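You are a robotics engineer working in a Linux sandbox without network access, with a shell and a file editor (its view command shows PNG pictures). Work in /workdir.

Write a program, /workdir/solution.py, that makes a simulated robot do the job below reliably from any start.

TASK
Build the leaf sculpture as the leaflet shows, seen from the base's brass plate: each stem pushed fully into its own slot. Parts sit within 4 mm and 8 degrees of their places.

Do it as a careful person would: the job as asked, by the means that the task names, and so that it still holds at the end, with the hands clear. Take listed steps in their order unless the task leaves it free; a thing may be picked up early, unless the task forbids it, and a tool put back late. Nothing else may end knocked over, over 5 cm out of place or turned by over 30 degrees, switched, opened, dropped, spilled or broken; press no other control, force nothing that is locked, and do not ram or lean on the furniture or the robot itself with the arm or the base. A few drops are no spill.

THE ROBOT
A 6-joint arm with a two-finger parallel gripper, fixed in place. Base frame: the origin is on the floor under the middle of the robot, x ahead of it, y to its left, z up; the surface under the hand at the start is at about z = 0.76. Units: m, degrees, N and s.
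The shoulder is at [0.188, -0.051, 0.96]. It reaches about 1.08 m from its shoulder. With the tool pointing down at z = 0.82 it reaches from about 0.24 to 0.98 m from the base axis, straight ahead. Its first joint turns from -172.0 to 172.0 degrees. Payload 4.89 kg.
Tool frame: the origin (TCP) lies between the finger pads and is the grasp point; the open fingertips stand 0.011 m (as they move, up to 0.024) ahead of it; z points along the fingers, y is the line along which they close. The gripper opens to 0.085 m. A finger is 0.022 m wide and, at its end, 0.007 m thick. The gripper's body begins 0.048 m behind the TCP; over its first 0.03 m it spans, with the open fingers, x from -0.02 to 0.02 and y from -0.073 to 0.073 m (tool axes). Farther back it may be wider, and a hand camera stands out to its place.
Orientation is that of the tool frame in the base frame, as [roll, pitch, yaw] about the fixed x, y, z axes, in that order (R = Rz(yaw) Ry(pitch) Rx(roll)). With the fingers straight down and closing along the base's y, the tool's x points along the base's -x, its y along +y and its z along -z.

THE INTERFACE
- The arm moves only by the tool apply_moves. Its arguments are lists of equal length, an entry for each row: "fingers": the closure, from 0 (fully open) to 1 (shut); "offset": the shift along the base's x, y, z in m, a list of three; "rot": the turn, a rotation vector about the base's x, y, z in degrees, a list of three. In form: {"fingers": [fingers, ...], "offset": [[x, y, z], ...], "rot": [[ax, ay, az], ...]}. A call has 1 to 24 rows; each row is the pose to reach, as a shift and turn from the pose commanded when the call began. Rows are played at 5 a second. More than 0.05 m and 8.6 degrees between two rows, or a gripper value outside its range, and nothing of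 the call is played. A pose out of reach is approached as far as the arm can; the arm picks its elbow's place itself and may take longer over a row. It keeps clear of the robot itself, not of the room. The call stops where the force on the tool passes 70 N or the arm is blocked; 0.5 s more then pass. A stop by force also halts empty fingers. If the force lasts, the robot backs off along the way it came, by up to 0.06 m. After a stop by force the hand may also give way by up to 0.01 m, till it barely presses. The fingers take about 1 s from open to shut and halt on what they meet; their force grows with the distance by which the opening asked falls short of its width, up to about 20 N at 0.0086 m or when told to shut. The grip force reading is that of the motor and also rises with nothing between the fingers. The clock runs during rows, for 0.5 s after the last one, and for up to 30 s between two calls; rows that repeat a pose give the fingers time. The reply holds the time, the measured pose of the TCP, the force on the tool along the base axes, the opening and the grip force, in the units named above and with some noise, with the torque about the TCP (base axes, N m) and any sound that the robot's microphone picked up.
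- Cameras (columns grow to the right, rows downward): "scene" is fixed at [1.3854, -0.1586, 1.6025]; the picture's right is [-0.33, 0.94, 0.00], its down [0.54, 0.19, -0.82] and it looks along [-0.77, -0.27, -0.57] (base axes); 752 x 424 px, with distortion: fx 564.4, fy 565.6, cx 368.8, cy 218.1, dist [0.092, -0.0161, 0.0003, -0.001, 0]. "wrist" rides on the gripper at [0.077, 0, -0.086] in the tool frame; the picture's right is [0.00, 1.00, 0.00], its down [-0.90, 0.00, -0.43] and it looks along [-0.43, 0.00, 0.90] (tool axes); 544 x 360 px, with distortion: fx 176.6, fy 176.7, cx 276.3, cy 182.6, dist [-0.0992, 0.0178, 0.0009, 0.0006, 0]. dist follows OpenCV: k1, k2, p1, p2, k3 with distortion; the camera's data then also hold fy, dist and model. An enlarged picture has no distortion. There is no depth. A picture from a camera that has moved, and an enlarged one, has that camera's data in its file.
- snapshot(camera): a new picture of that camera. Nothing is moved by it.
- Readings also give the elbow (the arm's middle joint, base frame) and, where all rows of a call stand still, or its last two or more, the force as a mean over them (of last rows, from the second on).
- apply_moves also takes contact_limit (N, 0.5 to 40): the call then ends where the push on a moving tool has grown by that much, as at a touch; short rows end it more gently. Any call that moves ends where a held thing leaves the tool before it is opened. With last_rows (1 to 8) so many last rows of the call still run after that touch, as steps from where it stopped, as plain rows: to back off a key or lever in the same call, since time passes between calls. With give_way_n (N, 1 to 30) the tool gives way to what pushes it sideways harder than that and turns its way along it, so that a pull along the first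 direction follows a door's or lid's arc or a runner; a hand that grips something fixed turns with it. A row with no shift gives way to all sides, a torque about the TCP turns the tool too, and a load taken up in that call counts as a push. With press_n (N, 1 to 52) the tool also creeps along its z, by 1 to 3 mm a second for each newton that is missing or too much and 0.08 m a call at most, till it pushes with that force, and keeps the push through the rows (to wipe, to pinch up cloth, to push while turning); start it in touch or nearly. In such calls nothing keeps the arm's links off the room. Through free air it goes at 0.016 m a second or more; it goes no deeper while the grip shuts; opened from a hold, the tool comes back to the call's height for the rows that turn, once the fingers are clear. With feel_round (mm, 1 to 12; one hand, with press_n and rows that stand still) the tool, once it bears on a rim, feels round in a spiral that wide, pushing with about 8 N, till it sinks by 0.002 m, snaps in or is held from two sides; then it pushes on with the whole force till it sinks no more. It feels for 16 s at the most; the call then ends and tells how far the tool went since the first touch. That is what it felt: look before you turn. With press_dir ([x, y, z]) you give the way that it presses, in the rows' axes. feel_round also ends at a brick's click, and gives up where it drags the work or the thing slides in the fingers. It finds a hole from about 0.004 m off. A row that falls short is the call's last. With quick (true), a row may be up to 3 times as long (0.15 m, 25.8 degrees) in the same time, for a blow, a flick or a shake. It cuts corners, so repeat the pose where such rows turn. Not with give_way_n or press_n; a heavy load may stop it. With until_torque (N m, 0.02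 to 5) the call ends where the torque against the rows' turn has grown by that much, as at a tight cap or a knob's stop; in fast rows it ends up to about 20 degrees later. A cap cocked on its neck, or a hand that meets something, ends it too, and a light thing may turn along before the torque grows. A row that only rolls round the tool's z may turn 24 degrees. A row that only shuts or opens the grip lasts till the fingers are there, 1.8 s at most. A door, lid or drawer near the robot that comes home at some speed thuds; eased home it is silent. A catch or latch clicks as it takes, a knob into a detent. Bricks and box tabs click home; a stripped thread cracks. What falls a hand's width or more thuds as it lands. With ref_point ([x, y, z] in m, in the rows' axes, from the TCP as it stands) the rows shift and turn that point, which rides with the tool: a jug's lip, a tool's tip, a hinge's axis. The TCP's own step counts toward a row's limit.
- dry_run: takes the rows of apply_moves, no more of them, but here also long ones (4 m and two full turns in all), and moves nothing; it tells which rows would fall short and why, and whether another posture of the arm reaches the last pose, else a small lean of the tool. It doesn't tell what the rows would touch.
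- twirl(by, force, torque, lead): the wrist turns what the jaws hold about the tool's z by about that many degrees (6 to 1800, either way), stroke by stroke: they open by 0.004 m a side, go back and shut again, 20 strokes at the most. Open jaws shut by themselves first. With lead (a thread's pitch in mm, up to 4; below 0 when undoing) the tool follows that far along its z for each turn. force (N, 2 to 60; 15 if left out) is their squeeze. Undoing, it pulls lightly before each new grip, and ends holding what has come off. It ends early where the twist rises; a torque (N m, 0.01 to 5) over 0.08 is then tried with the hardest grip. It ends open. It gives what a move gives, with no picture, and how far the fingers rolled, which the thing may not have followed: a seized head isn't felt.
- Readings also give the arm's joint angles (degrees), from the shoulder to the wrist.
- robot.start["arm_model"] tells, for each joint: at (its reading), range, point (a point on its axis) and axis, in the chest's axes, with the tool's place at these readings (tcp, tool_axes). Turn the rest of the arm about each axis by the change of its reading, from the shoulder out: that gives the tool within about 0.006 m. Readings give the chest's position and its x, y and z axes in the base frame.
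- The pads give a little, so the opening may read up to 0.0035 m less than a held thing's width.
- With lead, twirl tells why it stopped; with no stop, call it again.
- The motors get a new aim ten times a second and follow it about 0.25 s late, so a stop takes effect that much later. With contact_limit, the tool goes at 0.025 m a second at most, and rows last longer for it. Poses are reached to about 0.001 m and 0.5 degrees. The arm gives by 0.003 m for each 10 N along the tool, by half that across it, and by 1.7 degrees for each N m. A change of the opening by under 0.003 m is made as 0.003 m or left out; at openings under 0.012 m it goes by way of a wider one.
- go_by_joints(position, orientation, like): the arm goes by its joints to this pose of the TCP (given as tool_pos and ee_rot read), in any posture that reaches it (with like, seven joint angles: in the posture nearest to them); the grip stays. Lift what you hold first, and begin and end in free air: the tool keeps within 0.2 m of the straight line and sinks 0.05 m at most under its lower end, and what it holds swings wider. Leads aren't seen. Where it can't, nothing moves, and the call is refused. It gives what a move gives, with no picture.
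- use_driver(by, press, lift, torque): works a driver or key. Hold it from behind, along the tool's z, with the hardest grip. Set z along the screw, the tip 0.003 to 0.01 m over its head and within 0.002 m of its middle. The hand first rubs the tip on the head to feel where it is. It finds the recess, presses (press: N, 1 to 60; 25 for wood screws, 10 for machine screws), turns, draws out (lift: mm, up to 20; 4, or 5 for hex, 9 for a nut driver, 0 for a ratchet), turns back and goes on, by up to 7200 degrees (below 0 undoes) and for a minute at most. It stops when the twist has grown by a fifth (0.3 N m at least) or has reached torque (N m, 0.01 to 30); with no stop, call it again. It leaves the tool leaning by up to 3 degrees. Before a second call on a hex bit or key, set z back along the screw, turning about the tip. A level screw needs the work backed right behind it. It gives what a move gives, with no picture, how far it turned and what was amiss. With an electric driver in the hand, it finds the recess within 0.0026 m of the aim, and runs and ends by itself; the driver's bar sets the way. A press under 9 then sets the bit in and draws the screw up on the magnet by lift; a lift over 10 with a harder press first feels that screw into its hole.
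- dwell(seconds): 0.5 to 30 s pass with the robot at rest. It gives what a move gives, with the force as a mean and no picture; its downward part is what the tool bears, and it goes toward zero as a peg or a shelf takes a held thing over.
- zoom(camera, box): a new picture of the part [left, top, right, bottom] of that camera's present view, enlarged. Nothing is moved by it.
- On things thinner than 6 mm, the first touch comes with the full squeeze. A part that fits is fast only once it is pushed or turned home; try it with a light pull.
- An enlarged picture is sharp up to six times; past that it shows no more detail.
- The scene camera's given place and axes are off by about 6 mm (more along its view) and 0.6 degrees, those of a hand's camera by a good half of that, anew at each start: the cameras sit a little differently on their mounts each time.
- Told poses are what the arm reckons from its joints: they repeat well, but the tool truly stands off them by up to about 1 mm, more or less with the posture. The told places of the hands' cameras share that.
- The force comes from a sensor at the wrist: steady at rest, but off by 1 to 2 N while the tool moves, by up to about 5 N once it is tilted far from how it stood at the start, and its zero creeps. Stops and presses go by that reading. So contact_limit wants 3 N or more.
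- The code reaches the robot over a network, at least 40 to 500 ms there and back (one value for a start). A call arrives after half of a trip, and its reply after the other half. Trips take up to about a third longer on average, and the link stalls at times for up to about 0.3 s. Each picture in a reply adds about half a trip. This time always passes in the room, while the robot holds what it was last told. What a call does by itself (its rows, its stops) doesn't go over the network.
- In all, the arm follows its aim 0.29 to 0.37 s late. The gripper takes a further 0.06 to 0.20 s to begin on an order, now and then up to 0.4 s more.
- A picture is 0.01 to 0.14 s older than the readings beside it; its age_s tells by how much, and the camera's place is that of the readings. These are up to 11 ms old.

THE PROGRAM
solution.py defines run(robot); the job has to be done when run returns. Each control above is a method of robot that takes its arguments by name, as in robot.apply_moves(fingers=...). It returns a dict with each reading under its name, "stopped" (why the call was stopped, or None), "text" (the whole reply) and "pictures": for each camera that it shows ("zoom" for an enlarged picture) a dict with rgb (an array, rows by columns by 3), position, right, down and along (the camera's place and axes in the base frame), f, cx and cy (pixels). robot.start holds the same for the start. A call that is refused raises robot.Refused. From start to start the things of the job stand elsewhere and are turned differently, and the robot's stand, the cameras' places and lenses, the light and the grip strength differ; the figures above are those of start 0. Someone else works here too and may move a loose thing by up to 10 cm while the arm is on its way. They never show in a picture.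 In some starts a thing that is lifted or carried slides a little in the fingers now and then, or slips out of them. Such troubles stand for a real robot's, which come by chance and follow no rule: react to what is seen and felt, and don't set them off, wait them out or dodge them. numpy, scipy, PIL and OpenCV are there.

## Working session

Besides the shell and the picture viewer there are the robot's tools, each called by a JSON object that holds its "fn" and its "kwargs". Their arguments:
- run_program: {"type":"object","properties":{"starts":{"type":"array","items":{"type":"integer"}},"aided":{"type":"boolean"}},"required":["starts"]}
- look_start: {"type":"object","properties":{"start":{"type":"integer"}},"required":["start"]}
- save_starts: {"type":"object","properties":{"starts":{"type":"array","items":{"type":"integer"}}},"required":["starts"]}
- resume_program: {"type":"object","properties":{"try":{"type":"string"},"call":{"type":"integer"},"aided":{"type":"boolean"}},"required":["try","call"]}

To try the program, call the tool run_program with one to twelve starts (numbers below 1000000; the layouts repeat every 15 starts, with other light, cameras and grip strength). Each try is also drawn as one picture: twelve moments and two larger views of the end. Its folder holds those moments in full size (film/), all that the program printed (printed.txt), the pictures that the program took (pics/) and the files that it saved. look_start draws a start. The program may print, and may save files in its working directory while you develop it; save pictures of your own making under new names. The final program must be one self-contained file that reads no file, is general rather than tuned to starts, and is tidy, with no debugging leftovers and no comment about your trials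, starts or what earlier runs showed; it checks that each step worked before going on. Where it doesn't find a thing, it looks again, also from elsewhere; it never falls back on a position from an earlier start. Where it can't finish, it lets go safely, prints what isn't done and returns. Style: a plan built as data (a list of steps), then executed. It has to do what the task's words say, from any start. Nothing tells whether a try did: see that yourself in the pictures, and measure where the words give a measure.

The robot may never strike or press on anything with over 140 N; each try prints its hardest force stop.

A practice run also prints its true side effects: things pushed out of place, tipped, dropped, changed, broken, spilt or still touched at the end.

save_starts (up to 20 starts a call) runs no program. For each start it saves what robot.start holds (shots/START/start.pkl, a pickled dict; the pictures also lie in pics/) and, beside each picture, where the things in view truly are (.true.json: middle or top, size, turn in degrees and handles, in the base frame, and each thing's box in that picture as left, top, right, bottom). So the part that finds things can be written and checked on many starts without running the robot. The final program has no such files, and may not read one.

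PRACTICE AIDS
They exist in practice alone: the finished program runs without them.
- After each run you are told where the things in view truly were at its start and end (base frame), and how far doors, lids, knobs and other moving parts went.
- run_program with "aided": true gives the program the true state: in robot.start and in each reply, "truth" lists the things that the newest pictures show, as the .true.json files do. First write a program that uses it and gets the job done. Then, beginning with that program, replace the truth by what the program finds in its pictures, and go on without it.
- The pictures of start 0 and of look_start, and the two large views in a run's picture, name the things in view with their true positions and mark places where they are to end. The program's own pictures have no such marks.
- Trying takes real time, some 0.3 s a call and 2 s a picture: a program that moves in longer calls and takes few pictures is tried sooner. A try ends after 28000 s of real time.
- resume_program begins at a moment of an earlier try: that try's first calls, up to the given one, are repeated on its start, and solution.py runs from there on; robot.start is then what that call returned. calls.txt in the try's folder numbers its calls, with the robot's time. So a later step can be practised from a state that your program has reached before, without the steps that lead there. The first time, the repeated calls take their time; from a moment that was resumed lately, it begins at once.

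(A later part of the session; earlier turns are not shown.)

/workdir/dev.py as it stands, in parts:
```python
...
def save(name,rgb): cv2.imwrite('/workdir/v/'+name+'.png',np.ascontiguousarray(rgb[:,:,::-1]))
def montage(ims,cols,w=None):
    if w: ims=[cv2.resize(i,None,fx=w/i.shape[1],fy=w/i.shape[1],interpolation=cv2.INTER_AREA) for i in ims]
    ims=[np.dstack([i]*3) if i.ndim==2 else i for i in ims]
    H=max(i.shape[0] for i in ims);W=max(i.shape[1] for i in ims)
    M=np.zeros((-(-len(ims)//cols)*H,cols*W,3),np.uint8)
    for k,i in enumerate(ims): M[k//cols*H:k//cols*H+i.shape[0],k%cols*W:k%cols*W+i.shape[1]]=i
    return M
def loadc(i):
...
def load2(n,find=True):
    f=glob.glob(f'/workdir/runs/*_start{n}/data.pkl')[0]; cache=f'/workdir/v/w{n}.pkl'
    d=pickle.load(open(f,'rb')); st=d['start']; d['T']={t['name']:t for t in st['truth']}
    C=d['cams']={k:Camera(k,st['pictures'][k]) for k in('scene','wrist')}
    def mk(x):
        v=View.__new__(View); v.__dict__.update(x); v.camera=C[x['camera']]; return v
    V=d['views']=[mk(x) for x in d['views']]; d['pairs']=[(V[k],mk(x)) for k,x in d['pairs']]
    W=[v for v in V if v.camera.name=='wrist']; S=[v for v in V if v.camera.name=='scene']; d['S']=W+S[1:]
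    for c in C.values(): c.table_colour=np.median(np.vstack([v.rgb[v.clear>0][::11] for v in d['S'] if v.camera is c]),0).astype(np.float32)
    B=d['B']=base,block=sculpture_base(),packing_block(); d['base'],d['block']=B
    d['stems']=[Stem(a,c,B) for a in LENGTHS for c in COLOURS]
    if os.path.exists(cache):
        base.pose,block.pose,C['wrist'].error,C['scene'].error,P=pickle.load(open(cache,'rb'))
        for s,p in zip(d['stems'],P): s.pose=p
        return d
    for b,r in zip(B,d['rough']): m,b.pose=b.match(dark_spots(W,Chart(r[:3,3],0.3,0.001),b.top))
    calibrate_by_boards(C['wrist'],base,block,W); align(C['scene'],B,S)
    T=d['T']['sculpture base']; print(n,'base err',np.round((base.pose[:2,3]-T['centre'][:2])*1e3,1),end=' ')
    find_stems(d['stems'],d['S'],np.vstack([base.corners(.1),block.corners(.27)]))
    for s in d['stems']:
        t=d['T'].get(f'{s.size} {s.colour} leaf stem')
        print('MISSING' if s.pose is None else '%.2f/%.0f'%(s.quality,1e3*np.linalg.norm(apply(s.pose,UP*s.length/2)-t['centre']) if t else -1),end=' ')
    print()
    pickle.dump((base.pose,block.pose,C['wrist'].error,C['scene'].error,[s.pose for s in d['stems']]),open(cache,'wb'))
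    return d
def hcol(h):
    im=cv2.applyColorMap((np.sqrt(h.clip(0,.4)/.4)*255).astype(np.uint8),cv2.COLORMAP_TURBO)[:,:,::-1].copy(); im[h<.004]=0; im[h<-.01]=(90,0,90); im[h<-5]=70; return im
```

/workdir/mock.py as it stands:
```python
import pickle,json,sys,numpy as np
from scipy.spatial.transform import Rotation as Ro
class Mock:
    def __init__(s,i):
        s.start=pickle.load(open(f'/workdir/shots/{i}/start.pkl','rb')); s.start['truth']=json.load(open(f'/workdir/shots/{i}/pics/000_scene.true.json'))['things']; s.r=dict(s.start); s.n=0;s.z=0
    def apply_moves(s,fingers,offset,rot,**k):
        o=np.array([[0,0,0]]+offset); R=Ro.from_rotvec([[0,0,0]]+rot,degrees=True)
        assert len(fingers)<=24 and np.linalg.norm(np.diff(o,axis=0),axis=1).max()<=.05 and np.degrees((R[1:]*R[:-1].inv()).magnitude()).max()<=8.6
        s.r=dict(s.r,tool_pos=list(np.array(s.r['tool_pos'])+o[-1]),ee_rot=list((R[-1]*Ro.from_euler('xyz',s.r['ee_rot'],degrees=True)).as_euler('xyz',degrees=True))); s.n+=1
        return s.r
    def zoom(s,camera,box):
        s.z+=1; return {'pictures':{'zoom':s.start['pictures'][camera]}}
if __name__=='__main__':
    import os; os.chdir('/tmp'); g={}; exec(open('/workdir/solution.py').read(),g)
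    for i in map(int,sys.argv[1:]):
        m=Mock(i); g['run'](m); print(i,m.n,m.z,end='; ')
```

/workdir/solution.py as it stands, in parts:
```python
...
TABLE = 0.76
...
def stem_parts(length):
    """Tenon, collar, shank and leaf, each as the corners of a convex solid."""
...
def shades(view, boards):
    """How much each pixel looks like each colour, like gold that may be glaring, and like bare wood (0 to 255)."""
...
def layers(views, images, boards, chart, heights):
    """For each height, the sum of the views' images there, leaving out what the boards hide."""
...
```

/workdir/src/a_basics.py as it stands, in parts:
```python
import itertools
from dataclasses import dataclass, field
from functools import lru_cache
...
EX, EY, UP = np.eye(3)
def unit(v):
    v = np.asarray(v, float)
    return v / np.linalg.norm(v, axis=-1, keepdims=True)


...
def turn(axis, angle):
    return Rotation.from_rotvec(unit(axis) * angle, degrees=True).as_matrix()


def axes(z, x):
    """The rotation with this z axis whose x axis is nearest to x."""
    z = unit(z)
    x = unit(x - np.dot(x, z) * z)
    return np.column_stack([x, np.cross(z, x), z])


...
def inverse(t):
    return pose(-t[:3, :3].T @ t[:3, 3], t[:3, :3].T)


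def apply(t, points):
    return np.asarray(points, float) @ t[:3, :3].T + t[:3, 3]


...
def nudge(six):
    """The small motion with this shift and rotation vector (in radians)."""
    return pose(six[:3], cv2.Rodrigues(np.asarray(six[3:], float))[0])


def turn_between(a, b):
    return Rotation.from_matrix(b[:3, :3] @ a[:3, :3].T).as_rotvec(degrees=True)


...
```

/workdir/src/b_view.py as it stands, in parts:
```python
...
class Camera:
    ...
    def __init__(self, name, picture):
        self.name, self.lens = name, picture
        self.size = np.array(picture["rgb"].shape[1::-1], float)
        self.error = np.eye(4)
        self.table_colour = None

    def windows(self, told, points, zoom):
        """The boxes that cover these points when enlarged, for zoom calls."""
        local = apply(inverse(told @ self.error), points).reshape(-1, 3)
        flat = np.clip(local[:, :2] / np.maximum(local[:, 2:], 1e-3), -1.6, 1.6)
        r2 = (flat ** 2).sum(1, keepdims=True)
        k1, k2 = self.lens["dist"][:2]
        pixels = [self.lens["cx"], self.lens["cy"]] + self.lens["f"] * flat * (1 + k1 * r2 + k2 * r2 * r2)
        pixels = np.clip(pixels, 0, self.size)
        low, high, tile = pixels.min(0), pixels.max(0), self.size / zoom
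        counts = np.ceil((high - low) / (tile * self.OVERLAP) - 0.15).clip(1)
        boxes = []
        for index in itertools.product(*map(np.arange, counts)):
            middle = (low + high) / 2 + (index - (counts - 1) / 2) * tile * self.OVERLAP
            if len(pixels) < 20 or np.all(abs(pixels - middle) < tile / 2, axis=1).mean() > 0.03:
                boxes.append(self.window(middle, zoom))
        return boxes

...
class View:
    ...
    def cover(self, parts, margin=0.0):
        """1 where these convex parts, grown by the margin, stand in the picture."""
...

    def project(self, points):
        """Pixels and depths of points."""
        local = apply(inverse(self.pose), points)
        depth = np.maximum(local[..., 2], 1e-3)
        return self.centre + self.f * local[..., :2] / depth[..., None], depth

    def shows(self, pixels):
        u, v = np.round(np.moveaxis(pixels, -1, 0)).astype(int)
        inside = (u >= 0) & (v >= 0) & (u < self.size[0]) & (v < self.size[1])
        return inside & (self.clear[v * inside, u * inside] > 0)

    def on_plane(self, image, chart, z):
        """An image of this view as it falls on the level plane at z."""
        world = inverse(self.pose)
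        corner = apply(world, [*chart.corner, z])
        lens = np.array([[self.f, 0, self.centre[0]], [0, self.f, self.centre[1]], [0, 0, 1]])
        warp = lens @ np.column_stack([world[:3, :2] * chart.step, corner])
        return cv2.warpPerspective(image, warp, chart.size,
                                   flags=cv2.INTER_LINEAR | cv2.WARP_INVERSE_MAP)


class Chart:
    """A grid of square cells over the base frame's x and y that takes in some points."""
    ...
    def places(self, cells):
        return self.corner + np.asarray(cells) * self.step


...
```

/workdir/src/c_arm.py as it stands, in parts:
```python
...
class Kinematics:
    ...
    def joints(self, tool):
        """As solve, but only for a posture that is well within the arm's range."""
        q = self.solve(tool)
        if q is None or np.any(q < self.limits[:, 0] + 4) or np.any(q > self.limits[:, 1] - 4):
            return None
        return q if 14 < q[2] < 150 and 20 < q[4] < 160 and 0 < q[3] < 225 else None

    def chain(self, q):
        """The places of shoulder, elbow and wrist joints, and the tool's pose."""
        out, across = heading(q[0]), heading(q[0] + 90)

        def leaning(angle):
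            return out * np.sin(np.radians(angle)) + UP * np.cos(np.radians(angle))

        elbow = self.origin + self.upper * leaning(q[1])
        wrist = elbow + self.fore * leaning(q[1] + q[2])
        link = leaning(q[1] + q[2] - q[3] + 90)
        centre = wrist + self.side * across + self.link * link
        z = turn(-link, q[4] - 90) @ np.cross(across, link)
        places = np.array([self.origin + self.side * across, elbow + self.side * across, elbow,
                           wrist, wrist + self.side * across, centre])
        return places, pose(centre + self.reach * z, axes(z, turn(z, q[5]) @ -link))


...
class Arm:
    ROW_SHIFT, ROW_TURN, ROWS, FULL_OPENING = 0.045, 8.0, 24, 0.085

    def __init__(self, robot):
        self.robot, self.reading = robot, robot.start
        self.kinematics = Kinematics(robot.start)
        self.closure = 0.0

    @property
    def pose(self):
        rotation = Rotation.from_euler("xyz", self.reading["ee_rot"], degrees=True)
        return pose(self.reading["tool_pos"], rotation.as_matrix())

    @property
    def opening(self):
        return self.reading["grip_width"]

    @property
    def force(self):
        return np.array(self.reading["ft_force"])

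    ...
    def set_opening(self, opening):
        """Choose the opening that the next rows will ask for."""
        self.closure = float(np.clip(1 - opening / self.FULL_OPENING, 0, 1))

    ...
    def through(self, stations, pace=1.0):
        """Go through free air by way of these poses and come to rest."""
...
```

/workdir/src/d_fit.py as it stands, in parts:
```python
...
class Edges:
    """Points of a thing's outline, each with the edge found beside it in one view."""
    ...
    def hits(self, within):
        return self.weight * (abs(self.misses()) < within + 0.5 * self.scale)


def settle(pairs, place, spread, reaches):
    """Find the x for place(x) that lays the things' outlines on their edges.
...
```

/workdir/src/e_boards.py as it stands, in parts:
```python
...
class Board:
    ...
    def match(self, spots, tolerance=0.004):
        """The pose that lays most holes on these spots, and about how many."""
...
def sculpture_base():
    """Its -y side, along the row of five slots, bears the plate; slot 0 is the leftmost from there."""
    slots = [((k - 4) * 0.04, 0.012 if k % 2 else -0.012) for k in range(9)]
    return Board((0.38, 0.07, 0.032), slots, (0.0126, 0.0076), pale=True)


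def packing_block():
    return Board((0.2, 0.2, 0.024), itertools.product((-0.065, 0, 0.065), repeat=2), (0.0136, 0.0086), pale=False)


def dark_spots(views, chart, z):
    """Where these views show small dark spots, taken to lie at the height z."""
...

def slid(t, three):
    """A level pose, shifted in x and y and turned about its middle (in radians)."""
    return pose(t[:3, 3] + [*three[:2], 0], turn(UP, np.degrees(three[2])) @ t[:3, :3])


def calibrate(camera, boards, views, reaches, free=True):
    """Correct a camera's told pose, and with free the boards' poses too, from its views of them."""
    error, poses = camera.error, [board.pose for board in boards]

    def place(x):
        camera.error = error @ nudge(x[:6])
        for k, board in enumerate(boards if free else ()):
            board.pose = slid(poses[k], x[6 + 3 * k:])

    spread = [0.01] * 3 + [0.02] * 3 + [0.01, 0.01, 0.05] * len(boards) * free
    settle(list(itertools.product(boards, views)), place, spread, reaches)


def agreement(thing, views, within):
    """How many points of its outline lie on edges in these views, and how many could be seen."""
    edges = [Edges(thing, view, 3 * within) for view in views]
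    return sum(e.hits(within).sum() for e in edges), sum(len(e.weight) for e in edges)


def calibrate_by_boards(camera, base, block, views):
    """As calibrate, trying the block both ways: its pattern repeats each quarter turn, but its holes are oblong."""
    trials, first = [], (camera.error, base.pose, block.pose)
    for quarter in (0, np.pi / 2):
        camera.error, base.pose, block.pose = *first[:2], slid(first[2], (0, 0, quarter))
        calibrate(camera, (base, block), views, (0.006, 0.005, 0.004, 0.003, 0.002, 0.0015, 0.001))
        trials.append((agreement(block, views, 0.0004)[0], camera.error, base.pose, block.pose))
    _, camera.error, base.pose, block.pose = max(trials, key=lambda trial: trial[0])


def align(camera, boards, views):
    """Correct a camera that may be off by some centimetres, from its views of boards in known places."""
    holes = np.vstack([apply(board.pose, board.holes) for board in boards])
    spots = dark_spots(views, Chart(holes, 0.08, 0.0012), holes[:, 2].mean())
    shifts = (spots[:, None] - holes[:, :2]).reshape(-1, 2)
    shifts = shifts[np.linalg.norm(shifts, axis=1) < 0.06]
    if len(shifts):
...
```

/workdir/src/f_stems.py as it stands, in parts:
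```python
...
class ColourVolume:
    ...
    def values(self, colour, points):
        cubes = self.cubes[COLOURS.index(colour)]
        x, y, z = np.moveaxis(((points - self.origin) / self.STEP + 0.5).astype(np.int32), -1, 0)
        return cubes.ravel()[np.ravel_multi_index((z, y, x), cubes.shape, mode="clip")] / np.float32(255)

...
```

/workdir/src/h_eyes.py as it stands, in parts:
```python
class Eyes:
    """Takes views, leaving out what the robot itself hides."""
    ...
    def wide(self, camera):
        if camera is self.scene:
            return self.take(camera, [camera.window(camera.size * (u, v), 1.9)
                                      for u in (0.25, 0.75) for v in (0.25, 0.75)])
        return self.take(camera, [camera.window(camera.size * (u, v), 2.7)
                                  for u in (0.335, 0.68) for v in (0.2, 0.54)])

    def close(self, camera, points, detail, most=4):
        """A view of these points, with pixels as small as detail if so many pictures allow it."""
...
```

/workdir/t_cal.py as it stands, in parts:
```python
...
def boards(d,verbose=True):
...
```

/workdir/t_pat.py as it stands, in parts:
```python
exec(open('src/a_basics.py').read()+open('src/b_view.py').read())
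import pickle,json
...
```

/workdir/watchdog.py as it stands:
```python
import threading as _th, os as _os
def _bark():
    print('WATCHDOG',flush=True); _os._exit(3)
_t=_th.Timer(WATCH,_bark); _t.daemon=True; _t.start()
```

View /workdir/v/a.png

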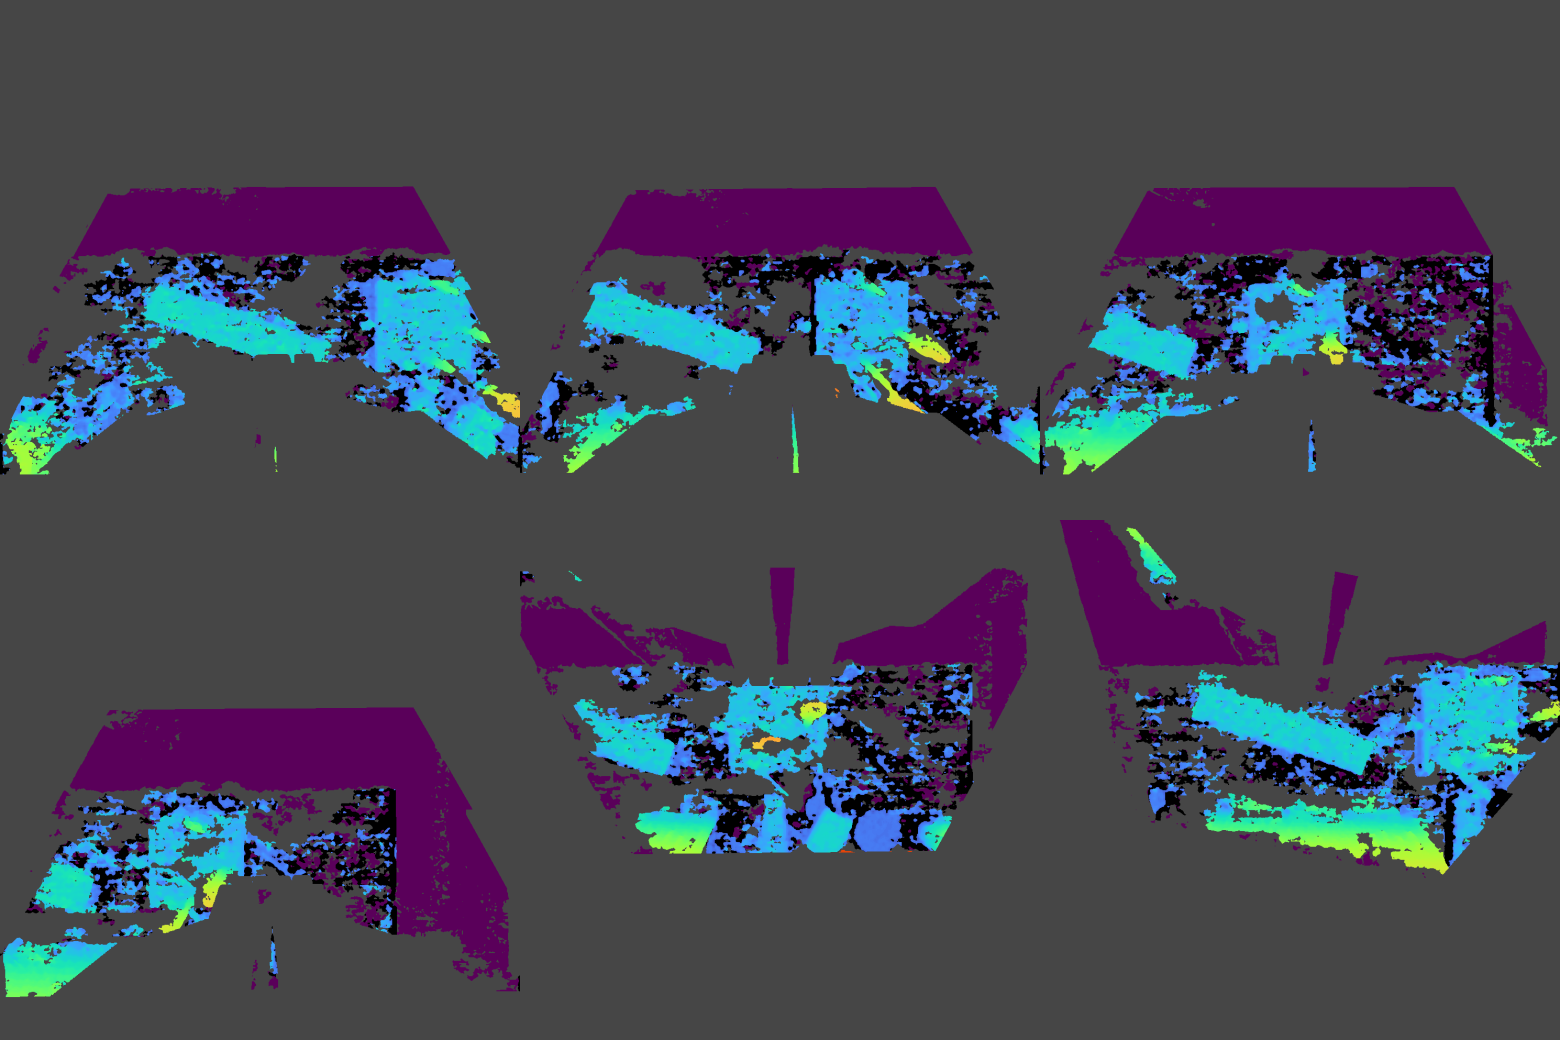

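```bash
cd /workdir; python3 - <<'EOF'
s=open('src/e_boards.py').read()
a=s.index("def slid(")
s=s[:a]+'''def slid(t, three):
    """A level pose, shifted in x and y and turned about its middle (in radians)."""
    return pose(t[:3, 3] + [*three[:2], 0], turn(UP, np.degrees(three[2])) @ t[:3, :3])


def agreement(thing, views, within):
    """How many points of its outline lie on edges in these views, and how many could be seen."""
    edges = [Edges(thing, view, 3 * within) for view in views]
    return sum(e.hits(within).sum() for e in edges), sum(len(e.weight) for e in edges)


def sighted_holes(boards, view, within):
    """The numbers of the boards' holes that the view shows, and their pixels; it may be off by within."""
    holes = np.vstack([apply(board.pose, board.holes) for board in boards])
    z = holes[:, 2].mean()
    spots = dark_spots([view], Chart(holes, within + 0.02, 0.0012), z)
    eye = view.pose[:3, 3]
    expected = (eye + (holes - eye) * (eye[2] - z) / (eye[2] - holes[:, 2:]))[:, :2]
    shifts = (spots[:, None] - expected).reshape(-1, 2)
    shifts = shifts[np.linalg.norm(shifts, axis=1) < within]
    if not len(shifts):
        return np.zeros(0, int), np.zeros((0, 2))
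    misses, nearest = cKDTree(spots).query(expected + shifts[:, None])
    k = np.exp(-(misses / 0.008) ** 2).sum(1).argmax()
    paired = np.flatnonzero(misses[k] < 0.012)
    return paired, view.project(np.insert(spots[nearest[k, paired]], 2, z, axis=1))[0]


def calibrate(camera, boards, views, within, free):
    """Correct a camera's told pose from its views of the boards; with free, their poses too."""
    spread = np.array([0.01] * 3 + [0.02] * 3 + [0.01, 0.01, 0.05] * len(boards) * free)
    sightings = [sighted_holes(boards, view, within) for view in views]

    def placer():
        error, poses = camera.error, [board.pose for board in boards]

        def place(x):
            camera.error = error @ nudge(x[:6])
            for k, board in enumerate(boards if free else ()):
                board.pose = slid(poses[k], x[6 + 3 * k:])
        return place

    def misses(x, place):
        place(x)
        holes = np.vstack([apply(board.pose, board.holes) for board in boards])
        return np.concatenate([x / spread] + [(view.project(holes[which])[0] - pixels).ravel()
                                              for view, (which, pixels) in zip(views, sightings)])

    place = placer()
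    place(least_squares(misses, 0 * spread, x_scale=spread, loss="soft_l1", args=(place,)).x)
    for block in boards[1:] if free else ():
        square_up(block, views)
    settle(list(itertools.product(boards, views)), placer(), spread, (0.003, 0.002, 0.0015, 0.001, 0.001))


def square_up(block, views):
    """The block's pattern repeats each quarter turn, but its holes are oblong."""
    trials = []
    for block.pose in (block.pose, slid(block.pose, (0, 0, np.pi / 2))):
        trials.append((agreement(block, views, 0.0008)[0], block.pose))
    block.pose = max(trials, key=lambda trial: trial[0])[1]


'''
open('src/e_boards.py','w').write(s)
s=open('dev.py').read()
s=s.replace("calibrate_by_boards(C['wrist'],base,block,W); align(C['scene'],B,S)","calibrate(C['wrist'],B,W,.025,True); calibrate(C['scene'],B,S,.06,False)")
open('dev.py','w').write(s)
EOF
cat > t_cal2.py <<'EOF'
exec(open('dev.py').read())
def chk(n,d,W,S,rough):
    B=base,block=sculpture_base(),packing_block(); C=d['cams']
    for c in C.values(): c.error=np.eye(4)
    o=''
    for b,r in zip(B,rough): m,b.pose=b.match(dark_spots(W,Chart(r[:3,3],0.3,0.001),b.top)); o+=' %.1f '%m+str(b.pose[:2,3].round(3))
    calibrate(C['wrist'],B,W,.025,True); calibrate(C['scene'],B,S,.06,False)
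    T=d['T']['sculpture base']; print(n,o,np.round((base.pose[:2,3]-T['centre'][:2])*1e3,1),['%.2f'%np.divide(*agreement(b,V,.0003)) for V in(W,S) for b in B],(C['wrist'].error[:3,3]*1e3).round(1),np.round(turn_between(np.eye(4),C['wrist'].error),2))
for n in (30,33,34,35,38,41):
    d=load2(n); chk(n,d,[v for v in d['views'] if v.camera.name=='wrist'],[v for v in d['views'] if v.camera.name=='scene'],d['rough'])
for n in range(15):
    d=loadc(n); chk(n,d,[v for v in d['views'] if v.camera.name=='wrist'],[v for v in d['views'] if v.camera.name=='scene'],(d['base'].pose,d['block'].pose))
EOF
python3 t_cal2.py; rm v/w34.pkl
```

```text
30  8.9 [ 0.025 -0.541] 8.9 [ 0.531 -0.525] [-0.2 -0.1] ['1.00', '1.00', '1.00', '1.00'] [2.6 3.6 0.2] [-0.27 -0.33  0.14]
33  8.9 [0.395 0.171] 8.3 [0.384 0.588] [ 0.2 -0.4] ['1.00', '0.77', '1.00', '0.79'] [-0.9 -0.9  6.1] [-0.31 -0.01  0.02]
34  8.9 [ 0.265 -0.398] 7.4 [ 0.688 -0.438] [-0.8  0.2] ['0.96', '0.67', '1.00', '0.71'] [ 3.9  1.7 -2.1] [-0.62  0.41 -0.23]
35  9.0 [ 0.165 -0.534] 7.6 [ 0.585 -0.536] [-0.1  0.1] ['0.97', '0.63', '1.00', '0.60'] [ 0.1 -3.3 -1.5] [ 0.02 -0.01  0.02]
38  8.9 [ 0.28  -0.396] 8.7 [ 0.684 -0.48 ] [-0.  1.] ['1.00', '0.83', '1.00', '0.89'] [-1.8  2.  -5.9] [-0.06  0.16  0.33]
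41  8.9 [ 0.226 -0.549] 8.0 [ 0.534 -0.428] [0.4 0.5] ['0.96', '0.83', '0.98', '0.93'] [ 1.3 -1.   5. ] [-0.25  0.1   0.26]
0  8.8 [ 0.03  -0.545] 8.9 [ 0.528 -0.533] [0.3 0.5] ['0.89', '0.96', '1.00', '1.00'] [-3.  -1.4  3.5] [-0.05 -0.26 -0.07]
1  8.8 [ 0.207 -0.495] 6.8 [ 0.634 -0.479] [0.1 0.3] ['0.98', '0.78', '0.97', '0.75'] [-0.6 -2.  -3.6] [ 0.04  0.18 -0.1 ]
2  8.9 [ 0.127 -0.552] 8.9 [ 0.528 -0.483] [-0.5 -0.4] ['0.97', '0.90', '0.92', '0.90'] [-2.3 -1.   2.3] [-0.08 -0.18 -0.17]
3  8.9 [0.396 0.172] 8.3 [0.383 0.585] [ 0.7 -0.6] ['0.93', '0.72', '0.96', '0.81'] [ 0.1  2.4 -0.9] [ 0.24  0.26 -0.21]
4  8.9 [ 0.268 -0.41 ] 7.6 [ 0.687 -0.429] [ 1.7 -0.5] ['0.95', '0.69', '0.98', '0.74'] [ 0.6 -3.4 -3.8] [-0.11 -0.02  0.39]
5  8.9 [ 0.163 -0.531] 7.4 [ 0.586 -0.525] [-0.6 -0.1] ['0.94', '0.64', '1.00', '0.59'] [0.  4.  3.4] [-0.21 -0.05 -0.05]
6  8.8 [ 0.297 -0.55 ] 7.8 [ 0.638 -0.484] [0.6 0. ] ['0.98', '0.85', '1.00', '0.83'] [-2.5 -0.6 -5.4] [-0.21 -0.26 -0.16]
7  9.0 [ 0.187 -0.512] 8.8 [ 0.632 -0.525] [-0.3  0.4] ['0.94', '0.86', '1.00', '0.87'] [0.1 1.3 3. ] [-0.02 -0.02  0.01]
8  8.9 [ 0.273 -0.393] 8.9 [ 0.687 -0.486] [0.5 0.4] ['0.99', '0.84', '1.00', '0.88'] [-0.3  2.1  0.4] [-0.15  0.19  0.25]
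9  8.5 [ 0.175 -0.52 ] 7.9 [ 0.635 -0.531] [-0.5  0.3] ['0.95', '0.83', '0.99', '0.82'] [ 0.2  0.6 -2.4] [-0.34 -0.19 -0.37]
10  8.8 [ 0.193 -0.432] 8.0 [ 0.635 -0.425] [ 0.4 -0.2] ['1.00', '0.66', '0.92', '0.69'] [1.6 2.1 6.4] [-0.08 -0.07  0.39]
11  8.9 [ 0.233 -0.542] 7.9 [ 0.542 -0.426] [ 0.2 -0. ] ['1.00', '0.89', '0.99', '0.91'] [-2.5  3.1  3.1] [-0.02 -0.47 -0.24]
12  8.9 [ 0.272 -0.575] 8.9 [ 0.634 -0.534] [-0.   0.1] ['0.97', '0.97', '0.99', '0.99'] [ 0.3  2.3 -4.9] [-0.27 -0.09  0.39]
13  8.9 [ 0.184 -0.475] 8.7 [ 0.584 -0.482] [-0.2 -0.5] ['0.94', '0.81', '0.79', '0.85'] [-0.3  0.5 -4.2] [-0.07  0.02 -0.05]
14  8.8 [ 0.198 -0.452] 8.7 [ 0.538 -0.48 ] [0.2 1. ] ['0.94', '0.83', '1.00', '0.80'] [ 2.6 -0.  -2.6] [ 0.08 -0.03  0.23]
```

```bash
cd /workdir; rm g_map_old.py; cat > src/g_map.py <<'EOF'
# ---------------------------------------------------------------------------
# The table and whatever else stands on it
# ---------------------------------------------------------------------------

class DepthMap:
    """The depths seen in two views, of which the second was taken a little farther to the right."""

    def __init__(self, one, other):
        baseline = other.pose[:3, 3] - one.pose[:3, 3]
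        ahead = one.pose[:3, 2] - unit(baseline) * (unit(baseline) @ one.pose[:3, 2])
        self.view = copy.copy(one)
        self.view.told = pose(one.pose[:3, 3], axes(ahead, baseline)) @ inverse(one.camera.error)
        self.view.f, self.view.centre, self.view.size = one.f * 0.75, one.centre * 0.75, tuple(
            int(k * 0.75) for k in one.size)
        greys, seen = [], []
        for view in (one, other):
            warp = self.view.lens @ self.view.pose[:3, :3].T @ view.pose[:3, :3] @ np.linalg.inv(view.lens)
            grey = (np.sqrt(cv2.GaussianBlur(view.rgb, (0, 0), 0.7).mean(2)) * 15.9).astype(np.uint8)
            greys.append(np.pad(cv2.warpPerspective(grey, warp, self.view.size), ((0, 0), (96, 0))))
            seen.append(cv2.erode(cv2.warpPerspective(view.clear, warp, self.view.size), np.ones((7, 7))))
        matcher = cv2.StereoSGBM_create(minDisparity=0, numDisparities=96, blockSize=7, P1=300, P2=3000,
                                        disp12MaxDiff=1, uniquenessRatio=12, speckleWindowSize=300,
                                        speckleRange=1, preFilterCap=31)
        shift = matcher.compute(*greys)[:, 96:].astype(np.float32) / 16
        rows, columns = np.indices(shift.shape)
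        partner = np.clip(columns - shift.round().astype(int), 0, shift.shape[1] - 1)
        shift *= (shift > 2) * seen[0] * seen[1][rows, partner] * (partner > 0)
        shift = cv2.dilate(shift, np.ones((5, 5)))
        self.view.clear = (shift > 0).astype(np.uint8)
        self.depths = self.view.f * np.linalg.norm(baseline) / np.maximum(shift, 1e-3)

    def gaps(self, points):
        """How far behind each point the surface seen through it lies; nan where none was seen."""
        pixels, depths = self.view.project(points)
        seen = self.view.shows(pixels)
        columns, rows = pixels.round().astype(int).T * seen
        return np.where(seen, self.depths[rows, columns] - depths, np.nan)


class Clutter:
    """Where the table is, and the heights of all on it but the stems and the boards.

    Space is free where a view shows bare wood through it or a depth map shows something behind it.
    """

    STEP, HEIGHT = 0.004, 0.36

    def __init__(self, views, depth_maps, boards, stems, area):
        self.chart = chart = Chart(area, 0.0, self.STEP)
        self.table = self.find_table(depth_maps, boards)
        images = []
        for view in views:
            known = view.cover([apply(s.pose, part) for s in stems for part in stem_parts(s.length)], 0.003)
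            bare = cv2.medianBlur(shades(view, boards)["bare"], 5)
            images.append(np.dstack([bare, 255 - bare]) * (view.clear & (1 - known))[..., None])
        heights = np.arange(1.5, self.HEIGHT / self.STEP, dtype=np.float32) * self.STEP
        free, strange = np.moveaxis(list(layers(views, images, boards, chart, TABLE + heights)), 3, 0)
        solid = (free < 130 + strange // 6) & (strange > 400)
        cubes = np.argwhere(solid)
        points = np.column_stack([chart.places(cubes[:, :0:-1]), TABLE + heights[cubes[:, 0]]])
        gaps = np.array([depth_map.gaps(points) for depth_map in depth_maps])
        solid[tuple(cubes.T)] = (gaps > 0.015).sum(0) <= (abs(gaps) < 0.015).sum(0) // 2
        solid[8:] = ndimage.binary_opening(solid, np.ones((3, 3, 3)))[8:]
        labels = ndimage.label(solid)[0]
        solid &= np.isin(labels, np.unique(labels[:3, self.table]))
        self.heights = (solid * (heights + self.STEP / 2)[:, None, None]).max(0)

    def find_table(self, depth_maps, boards):
        cells = np.indices(self.chart.size[::-1]).reshape(2, -1).T[:, ::-1]
        gaps = np.array([m.gaps(np.insert(self.chart.places(cells), 2, TABLE, axis=1)) for m in depth_maps])
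        level = ((abs(gaps) < 0.04).sum(0) > (gaps > 0.1).sum(0)).reshape(self.chart.size[::-1])
        labels = ndimage.label(ndimage.binary_opening(level, np.ones((7, 7))))[0]
        main = labels == np.bincount(labels[labels > 0], minlength=2).argmax()
        corners = [self.chart.cells(board.corners()) for board in boards]
        outline = cv2.convexHull(np.vstack([np.argwhere(main & level)[:, ::-1], *corners]).astype(np.int32))
        return cv2.fillConvexPoly(np.zeros(main.shape, np.uint8), outline, 1) > 0


EOF
python3 - <<'EOF'
s=open('src/a_basics.py').read()
s=s.replace("import itertools\n","import copy\nimport itertools\n")
open('src/a_basics.py','w').write(s)
s=open('src/b_view.py').read()
s=s.replace('''    def project(self, points):''','''    @property
    def lens(self):
        return np.array([[self.f, 0, self.centre[0]], [0, self.f, self.centre[1]], [0, 0, 1]])

    def project(self, points):''')
s=s.replace('''        lens = np.array([[self.f, 0, self.centre[0]], [0, self.f, self.centre[1]], [0, 0, 1]])
        warp = lens @''','''        warp = self.lens @''')
s=s.replace("self.name, self.lens = name, picture","self.name, self.first = name, picture").replace('self.lens["','self.first["')
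open('src/b_view.py','w').write(s)
s=open('src/h_eyes.py').read()
s=s.replace(".lens",".first")
open('src/h_eyes.py','w').write(s)
s=open('src/c_arm.py').read()
s=s.replace('''    def chain(self, q):''','''    def nearby(self, tool, yaws=(0,), partner=np.eye(4)):
        """This pose, or one that is a little nearer, farther or turned, that is in reach with its partner."""
        out = unit((tool[:3, 3] - self.origin) * [1, 1, 0])
        for shift, sign, yaw in itertools.product(np.arange(0, 0.3, 0.015), (-1, 1), yaws):
            trial = pose(tool[:3, 3] + sign * shift * out, turn(UP, yaw) @ tool[:3, :3])
            a, b = self.joints(trial), self.joints(trial @ partner)
            if a is not None and b is not None and abs(a - b).max() < 40:
                return trial
        return None

    def chain(self, q):''')
open('src/c_arm.py','w').write(s)
EOF
cat > collect.py <<'EOF'
import pickle
def run(robot):
    arm=Arm(robot); eyes=Eyes(robot,arm); K=arm.kinematics
    base,block=sculpture_base(),packing_block()
    whole=eyes.wide(eyes.scene); views=[whole]; pairs=[]
    for b in (base,block): n,b.pose=b.match(dark_spots([whole],Chart(K.origin,1.0,0.0015),b.top))
    a,b=base.pose[:3,3]*[1,1,0],block.pose[:3,3]*[1,1,0]
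    along=unit(b-a); away=np.cross(UP,along); away*=np.sign(away@(b-K.origin))
    arm.set_opening(0.085)
    arm.through([pose([*arm.pose[:2,3],1.08],arm.pose[:3,:3])])
    line=np.linspace(a-0.13*along,b+0.2*along,5); step=pose(0.04*EY)
    for side,off,lean,row in((-1,-.17,.3,line),(1,.11,0,line[::-1])):
        R=axes(-UP+lean*away,side*away)
        for k,p in enumerate(row):
            t=K.nearby(pose(p+away*off+UP*1.16-R@eyes.mount[:3,3],R),(0,12,-12,24,-24),step)
            arm.through([t]); views.append(eyes.wide(eyes.wrist))
            if side<0 or k%2:
                arm.through([t@step]); pairs.append((views[-1],eyes.wide(eyes.wrist)))
            if side<0 and k==0:
                pts=np.array([b+along*x+away*y+UP*.77 for x in np.linspace(-.3,.32,12) for y in np.linspace(-.2,.28,10) if np.hypot(x,y)<0.34])
                views.append(eyes.close(eyes.scene,pts,.0008,6))
    def dump(v): return dict(v.__dict__,camera=v.camera.name)
    pickle.dump(dict(start=dict(robot.start),views=[dump(v) for v in views],pairs=[(views.index(p),dump(q)) for p,q in pairs],rough=(base.pose,block.pose)),open('data.pkl','wb'))
EOF
(echo WATCH=500; cat watchdog.py src/[a-y]*.py collect.py) > solution.py; timeout 300 python3 mock.py 0 1 2 3 4 5 6 7 8 9 10 11 12 13 14
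```

```text
0 19 74; 1 19 76; 2 19 74; 3 18 76; 4 19 76; 5 19 74; 6 19 76; 7 19 74; 8 18 76; 9 19 74; 10 19 76; 11 19 74; 12 19 74; 13 19 76; 14 19 74; 
```

{"fn": "run_program", "kwargs": {"starts": [45,49,50,56], "aided": true}}

```text
start 45: the program ran to its end; ended at 56 s after 93 calls; force stops 0; side effects: none; picture: runs/016_start45/film.png
truly, at the start (base frame, m): sculpture base middle [0.026, -0.546, 0.776], turned 14.0 degrees; short gold leaf stem middle [0.693, -0.625, 0.765], turned 80.0 degrees; short green leaf stem middle [0.44, -0.404, 0.765], turned 90.0 degrees; short black leaf stem middle [0.611, -0.663, 0.765], turned -95.0 degrees; medium gold leaf stem middle [0.719, -0.506, 0.765], turned -135.0 degrees; medium green leaf stem middle [0.369, -0.531, 0.765], turned 136.0 degrees; medium black leaf stem middle [0.658, -0.42, 0.765], turned -113.0 degrees; tall gold leaf stem middle [0.558, -0.757, 0.774], turned 89.0 degrees; tall green leaf stem middle [0.438, -0.695, 0.765], turned 20.0 degrees; tall black leaf stem middle [0.678, -0.625, 0.774], turned 107.0 degrees; leaf packing block middle [0.535, -0.532, 0.772], turned 180.0 degrees
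truly, at the end (base frame, m): sculpture base middle [0.026, -0.546, 0.776], turned 14.0 degrees; short gold leaf stem middle [0.693, -0.625, 0.765], turned 80.0 degrees; short green leaf stem middle [0.44, -0.404, 0.765], turned 90.0 degrees; short black leaf stem middle [0.611, -0.663, 0.765], turned -95.0 degrees; medium gold leaf stem middle [0.719, -0.506, 0.765], turned -135.0 degrees; medium green leaf stem middle [0.369, -0.531, 0.765], turned 136.0 degrees; medium black leaf stem middle [0.658, -0.42, 0.765], turned -113.0 degrees; tall gold leaf stem middle [0.558, -0.757, 0.774], turned 89.0 degrees; tall green leaf stem middle [0.438, -0.695, 0.765], turned 20.0 degrees; tall black leaf stem middle [0.678, -0.625, 0.774], turned 107.0 degrees; teaspoon middle [-0.19, -0.74, 0.767], turned 80.0 degrees; sculpture leaflet middle [0.198, -0.78, 0.893], turned 171.0 degrees; mug middle [-0.31, -0.75, 0.807], turned 150.0 degrees; right table drawer middle [-0.15, -0.56, 0.65], slid to 0.0 (shut 0.0, open 0.33)
truly, parts that move: remote power key slides from 0 (shut) to 2 (open) mm: -0 at the start, -0 to -0 on the way, -0 at the end; remote louder key slides from 0 (shut) to 2 (open) mm: -0 at the start, -0 to -0 on the way, -0 at the end; remote channel key slides from 0 (shut) to 2 (open) mm: -0 at the start, -0 to -0 on the way, -0 at the end; remote mute key slides from 0 (shut) to 2 (open) mm: -0 at the start, -0 to -0 on the way, -0 at the end; remote quieter key slides from 0 (shut) to 2 (open) mm: -0 at the start, -0 to -0 on the way, -0 at the end; spray trigger turns from 0 (shut) to 20 (open) degrees: -0 at the start, -0 to -0 on the way, -0 at the end; left table drawer slides from 0 (shut) to 330 (open) mm: 0 at the start, 0 to 0 on the way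, 0 at the end; right table drawer slides from 0 (shut) to 330 (open) mm: 0 at the start, 0 to 0 on the way, 0 at the end

start 49: the program ran to its end; ended at 54 s after 95 calls; force stops 0; side effects: none; picture: runs/016_start49/film.png
truly, at the start (base frame, m): sculpture base middle [0.269, -0.406, 0.776], turned 174.0 degrees; short gold leaf stem middle [0.588, -0.312, 0.765], turned -100.0 degrees; short green leaf stem middle [0.847, -0.4, 0.765], turned 93.0 degrees; short black leaf stem middle [0.599, -0.427, 0.787], turned 89.0 degrees; medium gold leaf stem middle [0.685, -0.432, 0.84], turned 174.0 degrees; medium green leaf stem middle [0.834, -0.6, 0.765], turned 16.0 degrees; medium black leaf stem middle [0.736, -0.658, 0.765], turned 168.0 degrees; tall gold leaf stem middle [0.521, -0.553, 0.765], turned -84.0 degrees; tall green leaf stem middle [0.699, -0.381, 0.787], turned -156.0 degrees; tall black leaf stem middle [0.895, -0.462, 0.774], turned -178.0 degrees; leaf packing block middle [0.685, -0.432, 0.772], turned 180.0 degrees
truly, at the end (base frame, m): sculpture base middle [0.269, -0.406, 0.776], turned 174.0 degrees; short gold leaf stem middle [0.588, -0.312, 0.765], turned -100.0 degrees; short green leaf stem middle [0.847, -0.4, 0.765], turned 93.0 degrees; short black leaf stem middle [0.599, -0.427, 0.787], turned 89.0 degrees; medium gold leaf stem middle [0.685, -0.432, 0.84], turned 174.0 degrees; medium green leaf stem middle [0.834, -0.6, 0.765], turned 16.0 degrees; medium black leaf stem middle [0.736, -0.658, 0.765], turned 168.0 degrees; tall gold leaf stem middle [0.521, -0.553, 0.765], turned -84.0 degrees; tall green leaf stem middle [0.699, -0.381, 0.787], turned -156.0 degrees; tall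 black leaf stem middle [0.895, -0.462, 0.774], turned -178.0 degrees; teaspoon middle [-0.04, -0.64, 0.767], turned 80.0 degrees; right table drawer middle [0.0, -0.46, 0.65], slid to 0.0 (shut 0.0, open 0.33)
truly, parts that move: remote power key slides from 0 (shut) to 2 (open) mm: -0 at the start, -0 to -0 on the way, -0 at the end; remote louder key slides from 0 (shut) to 2 (open) mm: -0 at the start, -0 to -0 on the way, -0 at the end; remote channel key slides from 0 (shut) to 2 (open) mm: -0 at the start, -0 to -0 on the way, -0 at the end; remote mute key slides from 0 (shut) to 2 (open) mm: -0 at the start, -0 to -0 on the way, -0 at the end; remote quieter key slides from 0 (shut) to 2 (open) mm: -0 at the start, -0 to -0 on the way, -0 at the end; spray trigger turns from 0 (shut) to 20 (open) degrees: -0 at the start, -0 to -0 on the way, -0 at the end; left table drawer slides from 0 (shut) to 330 (open) mm: 0 at the start, 0 to 0 on the way, 0 at the end; right table drawer slides from 0 (shut) to 330 (open) mm: 0 at the start, 0 to 0 on the way, 0 at the end

start 50: the program ran to its end; ended at 67 s after 93 calls; force stops 0; side effects: none; picture: runs/016_start50/film.png
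truly, at the start (base frame, m): sculpture base middle [0.165, -0.538, 0.776], turned -19.0 degrees; short gold leaf stem middle [0.578, -0.433, 0.794], turned 151.0 degrees; short green leaf stem middle [0.666, -0.692, 0.765], turned -3.0 degrees; short black leaf stem middle [0.717, -0.685, 0.765], turned 33.0 degrees; medium gold leaf stem middle [0.686, -0.407, 0.765], turned -91.0 degrees; medium green leaf stem middle [0.592, -0.653, 0.778], turned -120.0 degrees; medium black leaf stem middle [0.65, -0.532, 0.84], turned -180.0 degrees; tall gold leaf stem middle [0.789, -0.559, 0.765], turned 50.0 degrees; tall green leaf stem middle [0.541, -0.534, 0.787], turned 86.0 degrees; tall black leaf stem middle [0.585, -0.597, 0.863], turned -180.0 degrees
truly, at the end (base frame, m): sculpture base middle [0.165, -0.538, 0.776], turned -19.0 degrees; short gold leaf stem middle [0.578, -0.433, 0.794], turned 151.0 degrees; short green leaf stem middle [0.666, -0.692, 0.765], turned -3.0 degrees; short black leaf stem middle [0.717, -0.685, 0.765], turned 33.0 degrees; medium gold leaf stem middle [0.686, -0.407, 0.765], turned -91.0 degrees; medium green leaf stem middle [0.592, -0.653, 0.778], turned -120.0 degrees; medium black leaf stem middle [0.65, -0.532, 0.84], turned -180.0 degrees; tall gold leaf stem middle [0.789, -0.559, 0.765], turned 50.0 degrees; tall green leaf stem middle [0.541, -0.534, 0.787], turned 86.0 degrees; tall black leaf stem middle [0.585, -0.597, 0.863], turned -180.0 degrees; sculpture leaflet middle [0.234, -0.813, 0.893], turned 178.0 degrees; teaspoon middle [-0.14, -0.74, 0.767], turned 80.0 degrees
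truly, parts that move: remote power key slides from 0 (shut) to 2 (open) mm: -0 at the start, -0 to -0 on the way, -0 at the end; remote louder key slides from 0 (shut) to 2 (open) mm: -0 at the start, -0 to -0 on the way, -0 at the end; remote channel key slides from 0 (shut) to 2 (open) mm: -0 at the start, -0 to -0 on the way, -0 at the end; remote quieter key slides from 0 (shut) to 2 (open) mm: -0 at the start, -0 to -0 on the way, -0 at the end; remote mute key slides from 0 (shut) to 2 (open) mm: -0 at the start, -0 to -0 on the way, -0 at the end; spray trigger turns from 0 (shut) to 20 (open) degrees: -0 at the start, -0 to -0 on the way, -0 at the end; left table drawer slides from 0 (shut) to 330 (open) mm: 0 at the start, 0 to 0 on the way, 0 at the end

start 56: the program ran to its end; ended at 52 s after 93 calls; force stops 0; side effects: none; picture: runs/016_start56/film.png
truly, at the start (base frame, m): sculpture base middle [0.226, -0.547, 0.776], turned 177.0 degrees; short gold leaf stem middle [0.651, -0.492, 0.765], turned 170.0 degrees; short green leaf stem middle [0.655, -0.386, 0.765], turned 172.0 degrees; short black leaf stem middle [0.444, -0.474, 0.788], turned -93.0 degrees; medium gold leaf stem middle [0.435, -0.316, 0.765], turned 112.0 degrees; medium green leaf stem middle [0.651, -0.314, 0.765], turned -117.0 degrees; medium black leaf stem middle [0.721, -0.437, 0.768], turned 90.0 degrees; tall gold leaf stem middle [0.47, -0.505, 0.863], turned 180.0 degrees; tall green leaf stem middle [0.468, -0.65, 0.765], turned 179.0 degrees; tall black leaf stem middle [0.65, -0.328, 0.772], turned -111.0 degrees; leaf packing block middle [0.535, -0.432, 0.772], turned 180.0 degrees
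truly, at the end (base frame, m): sculpture base middle [0.226, -0.547, 0.776], turned 177.0 degrees; short gold leaf stem middle [0.651, -0.492, 0.765], turned 170.0 degrees; short green leaf stem middle [0.655, -0.386, 0.765], turned 172.0 degrees; short black leaf stem middle [0.444, -0.474, 0.788], turned -93.0 degrees; medium gold leaf stem middle [0.435, -0.316, 0.765], turned 112.0 degrees; medium green leaf stem middle [0.651, -0.314, 0.765], turned -117.0 degrees; medium black leaf stem middle [0.721, -0.437, 0.768], turned 90.0 degrees; tall gold leaf stem middle [0.47, -0.505, 0.863], turned 180.0 degrees; tall green leaf stem middle [0.468, -0.65, 0.765], turned 179.0 degrees; tall black leaf stem middle [0.65, -0.328, 0.772], turned -111.0 degrees; sculpture leaflet middle [0.2, -0.705, 0.893], turned 180.0 degrees; tumbler middle [-0.03, -0.87, 0.806], turned 180.0 degrees; lid middle [0.08, -1.02, 0.97], turned -180.0 degrees; yellow tulip middle [0.226, -0.858, 0.768], turned 5.0 degrees; teaspoon middle [-0.19, -0.64, 0.767], turned 80.0 degrees; orange tulip middle [0.207, -0.907, 0.768], turned 1.0 degrees
truly, parts that move: remote power key slides from 0 (shut) to 2 (open) mm: -0 at the start, -0 to -0 on the way, -0 at the end; remote louder key slides from 0 (shut) to 2 (open) mm: -0 at the start, -0 to -0 on the way, -0 at the end; remote channel key slides from 0 (shut) to 2 (open) mm: -0 at the start, -0 to -0 on the way, -0 at the end; remote quieter key slides from 0 (shut) to 2 (open) mm: -0 at the start, -0 to -0 on the way, -0 at the end; remote mute key slides from 0 (shut) to 2 (open) mm: -0 at the start, -0 to -0 on the way, -0 at the end; spray trigger turns from 0 (shut) to 20 (open) degrees: -0 at the start, -0 to -0 on the way,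 -0 at the end
```

```bash
cd /workdir; cat > t_map.py <<'EOF'
exec(open('dev.py').read())
def mapimg(c,B,stems):
    h=c.heights.copy(); h[~c.table&(h==0)]=-1
    im=cv2.resize(hcol(h),None,fx=2,fy=2,interpolation=0)
    for b in B: cv2.polylines(im,[cv2.convexHull((c.chart.cells(b.corners())*2).astype(np.int32))],True,(255,255,255))
    for s in stems:
        if s.pose is None: continue
        p=(c.chart.cells(apply(s.pose,[UP*0,UP*s.length]))*2).astype(int); cv2.line(im,tuple(p[0]),tuple(p[1]),(255,0,255),1)
    return im[::-1]
if __name__=='__main__':
  ims=[]
  for i in map(int,sys.argv[1:]):
    d=load2(i); t0=time.time(); D=[DepthMap(*p) for p in d['pairs']]; t1=time.time()
    c=Clutter(d['views'],D,d['B'],[s for s in d['stems'] if s.pose is not None],np.vstack([d['base'].corners(.28),d['block'].corners(.35)])); print(t1-t0,time.time()-t1)
    ims.append(mapimg(c,d['B'],d['stems']))
  save('a',montage(ims,2))
EOF
python3 t_map.py 45 49 50 56
```

```text
45 base err [-1.3 -0.1] 0.50/2 0.81/1 0.75/2 0.75/2 0.87/1 0.77/1 0.52/2 0.85/2 0.72/1 
1.8187239170074463 3.410830020904541
49 base err [ 0.4 -0.3] 0.68/1 0.82/0 0.72/1 0.83/1 0.78/1 0.70/1 0.73/1 0.89/0 0.58/1 
1.9511194229125977 4.005382299423218
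50 base err [-0.1 -0.1] 0.67/1 0.79/1 0.60/1 0.73/1 0.81/0 0.45/1 0.75/1 0.85/1 0.45/1 
1.7956407070159912 3.4770474433898926
56 base err [0.1 0.7] 0.60/1 0.73/1 0.63/1 0.59/1 0.37/2 0.52/1 0.67/1 0.69/1 0.48/1 
1.4781887531280518 3.0832793712615967
```

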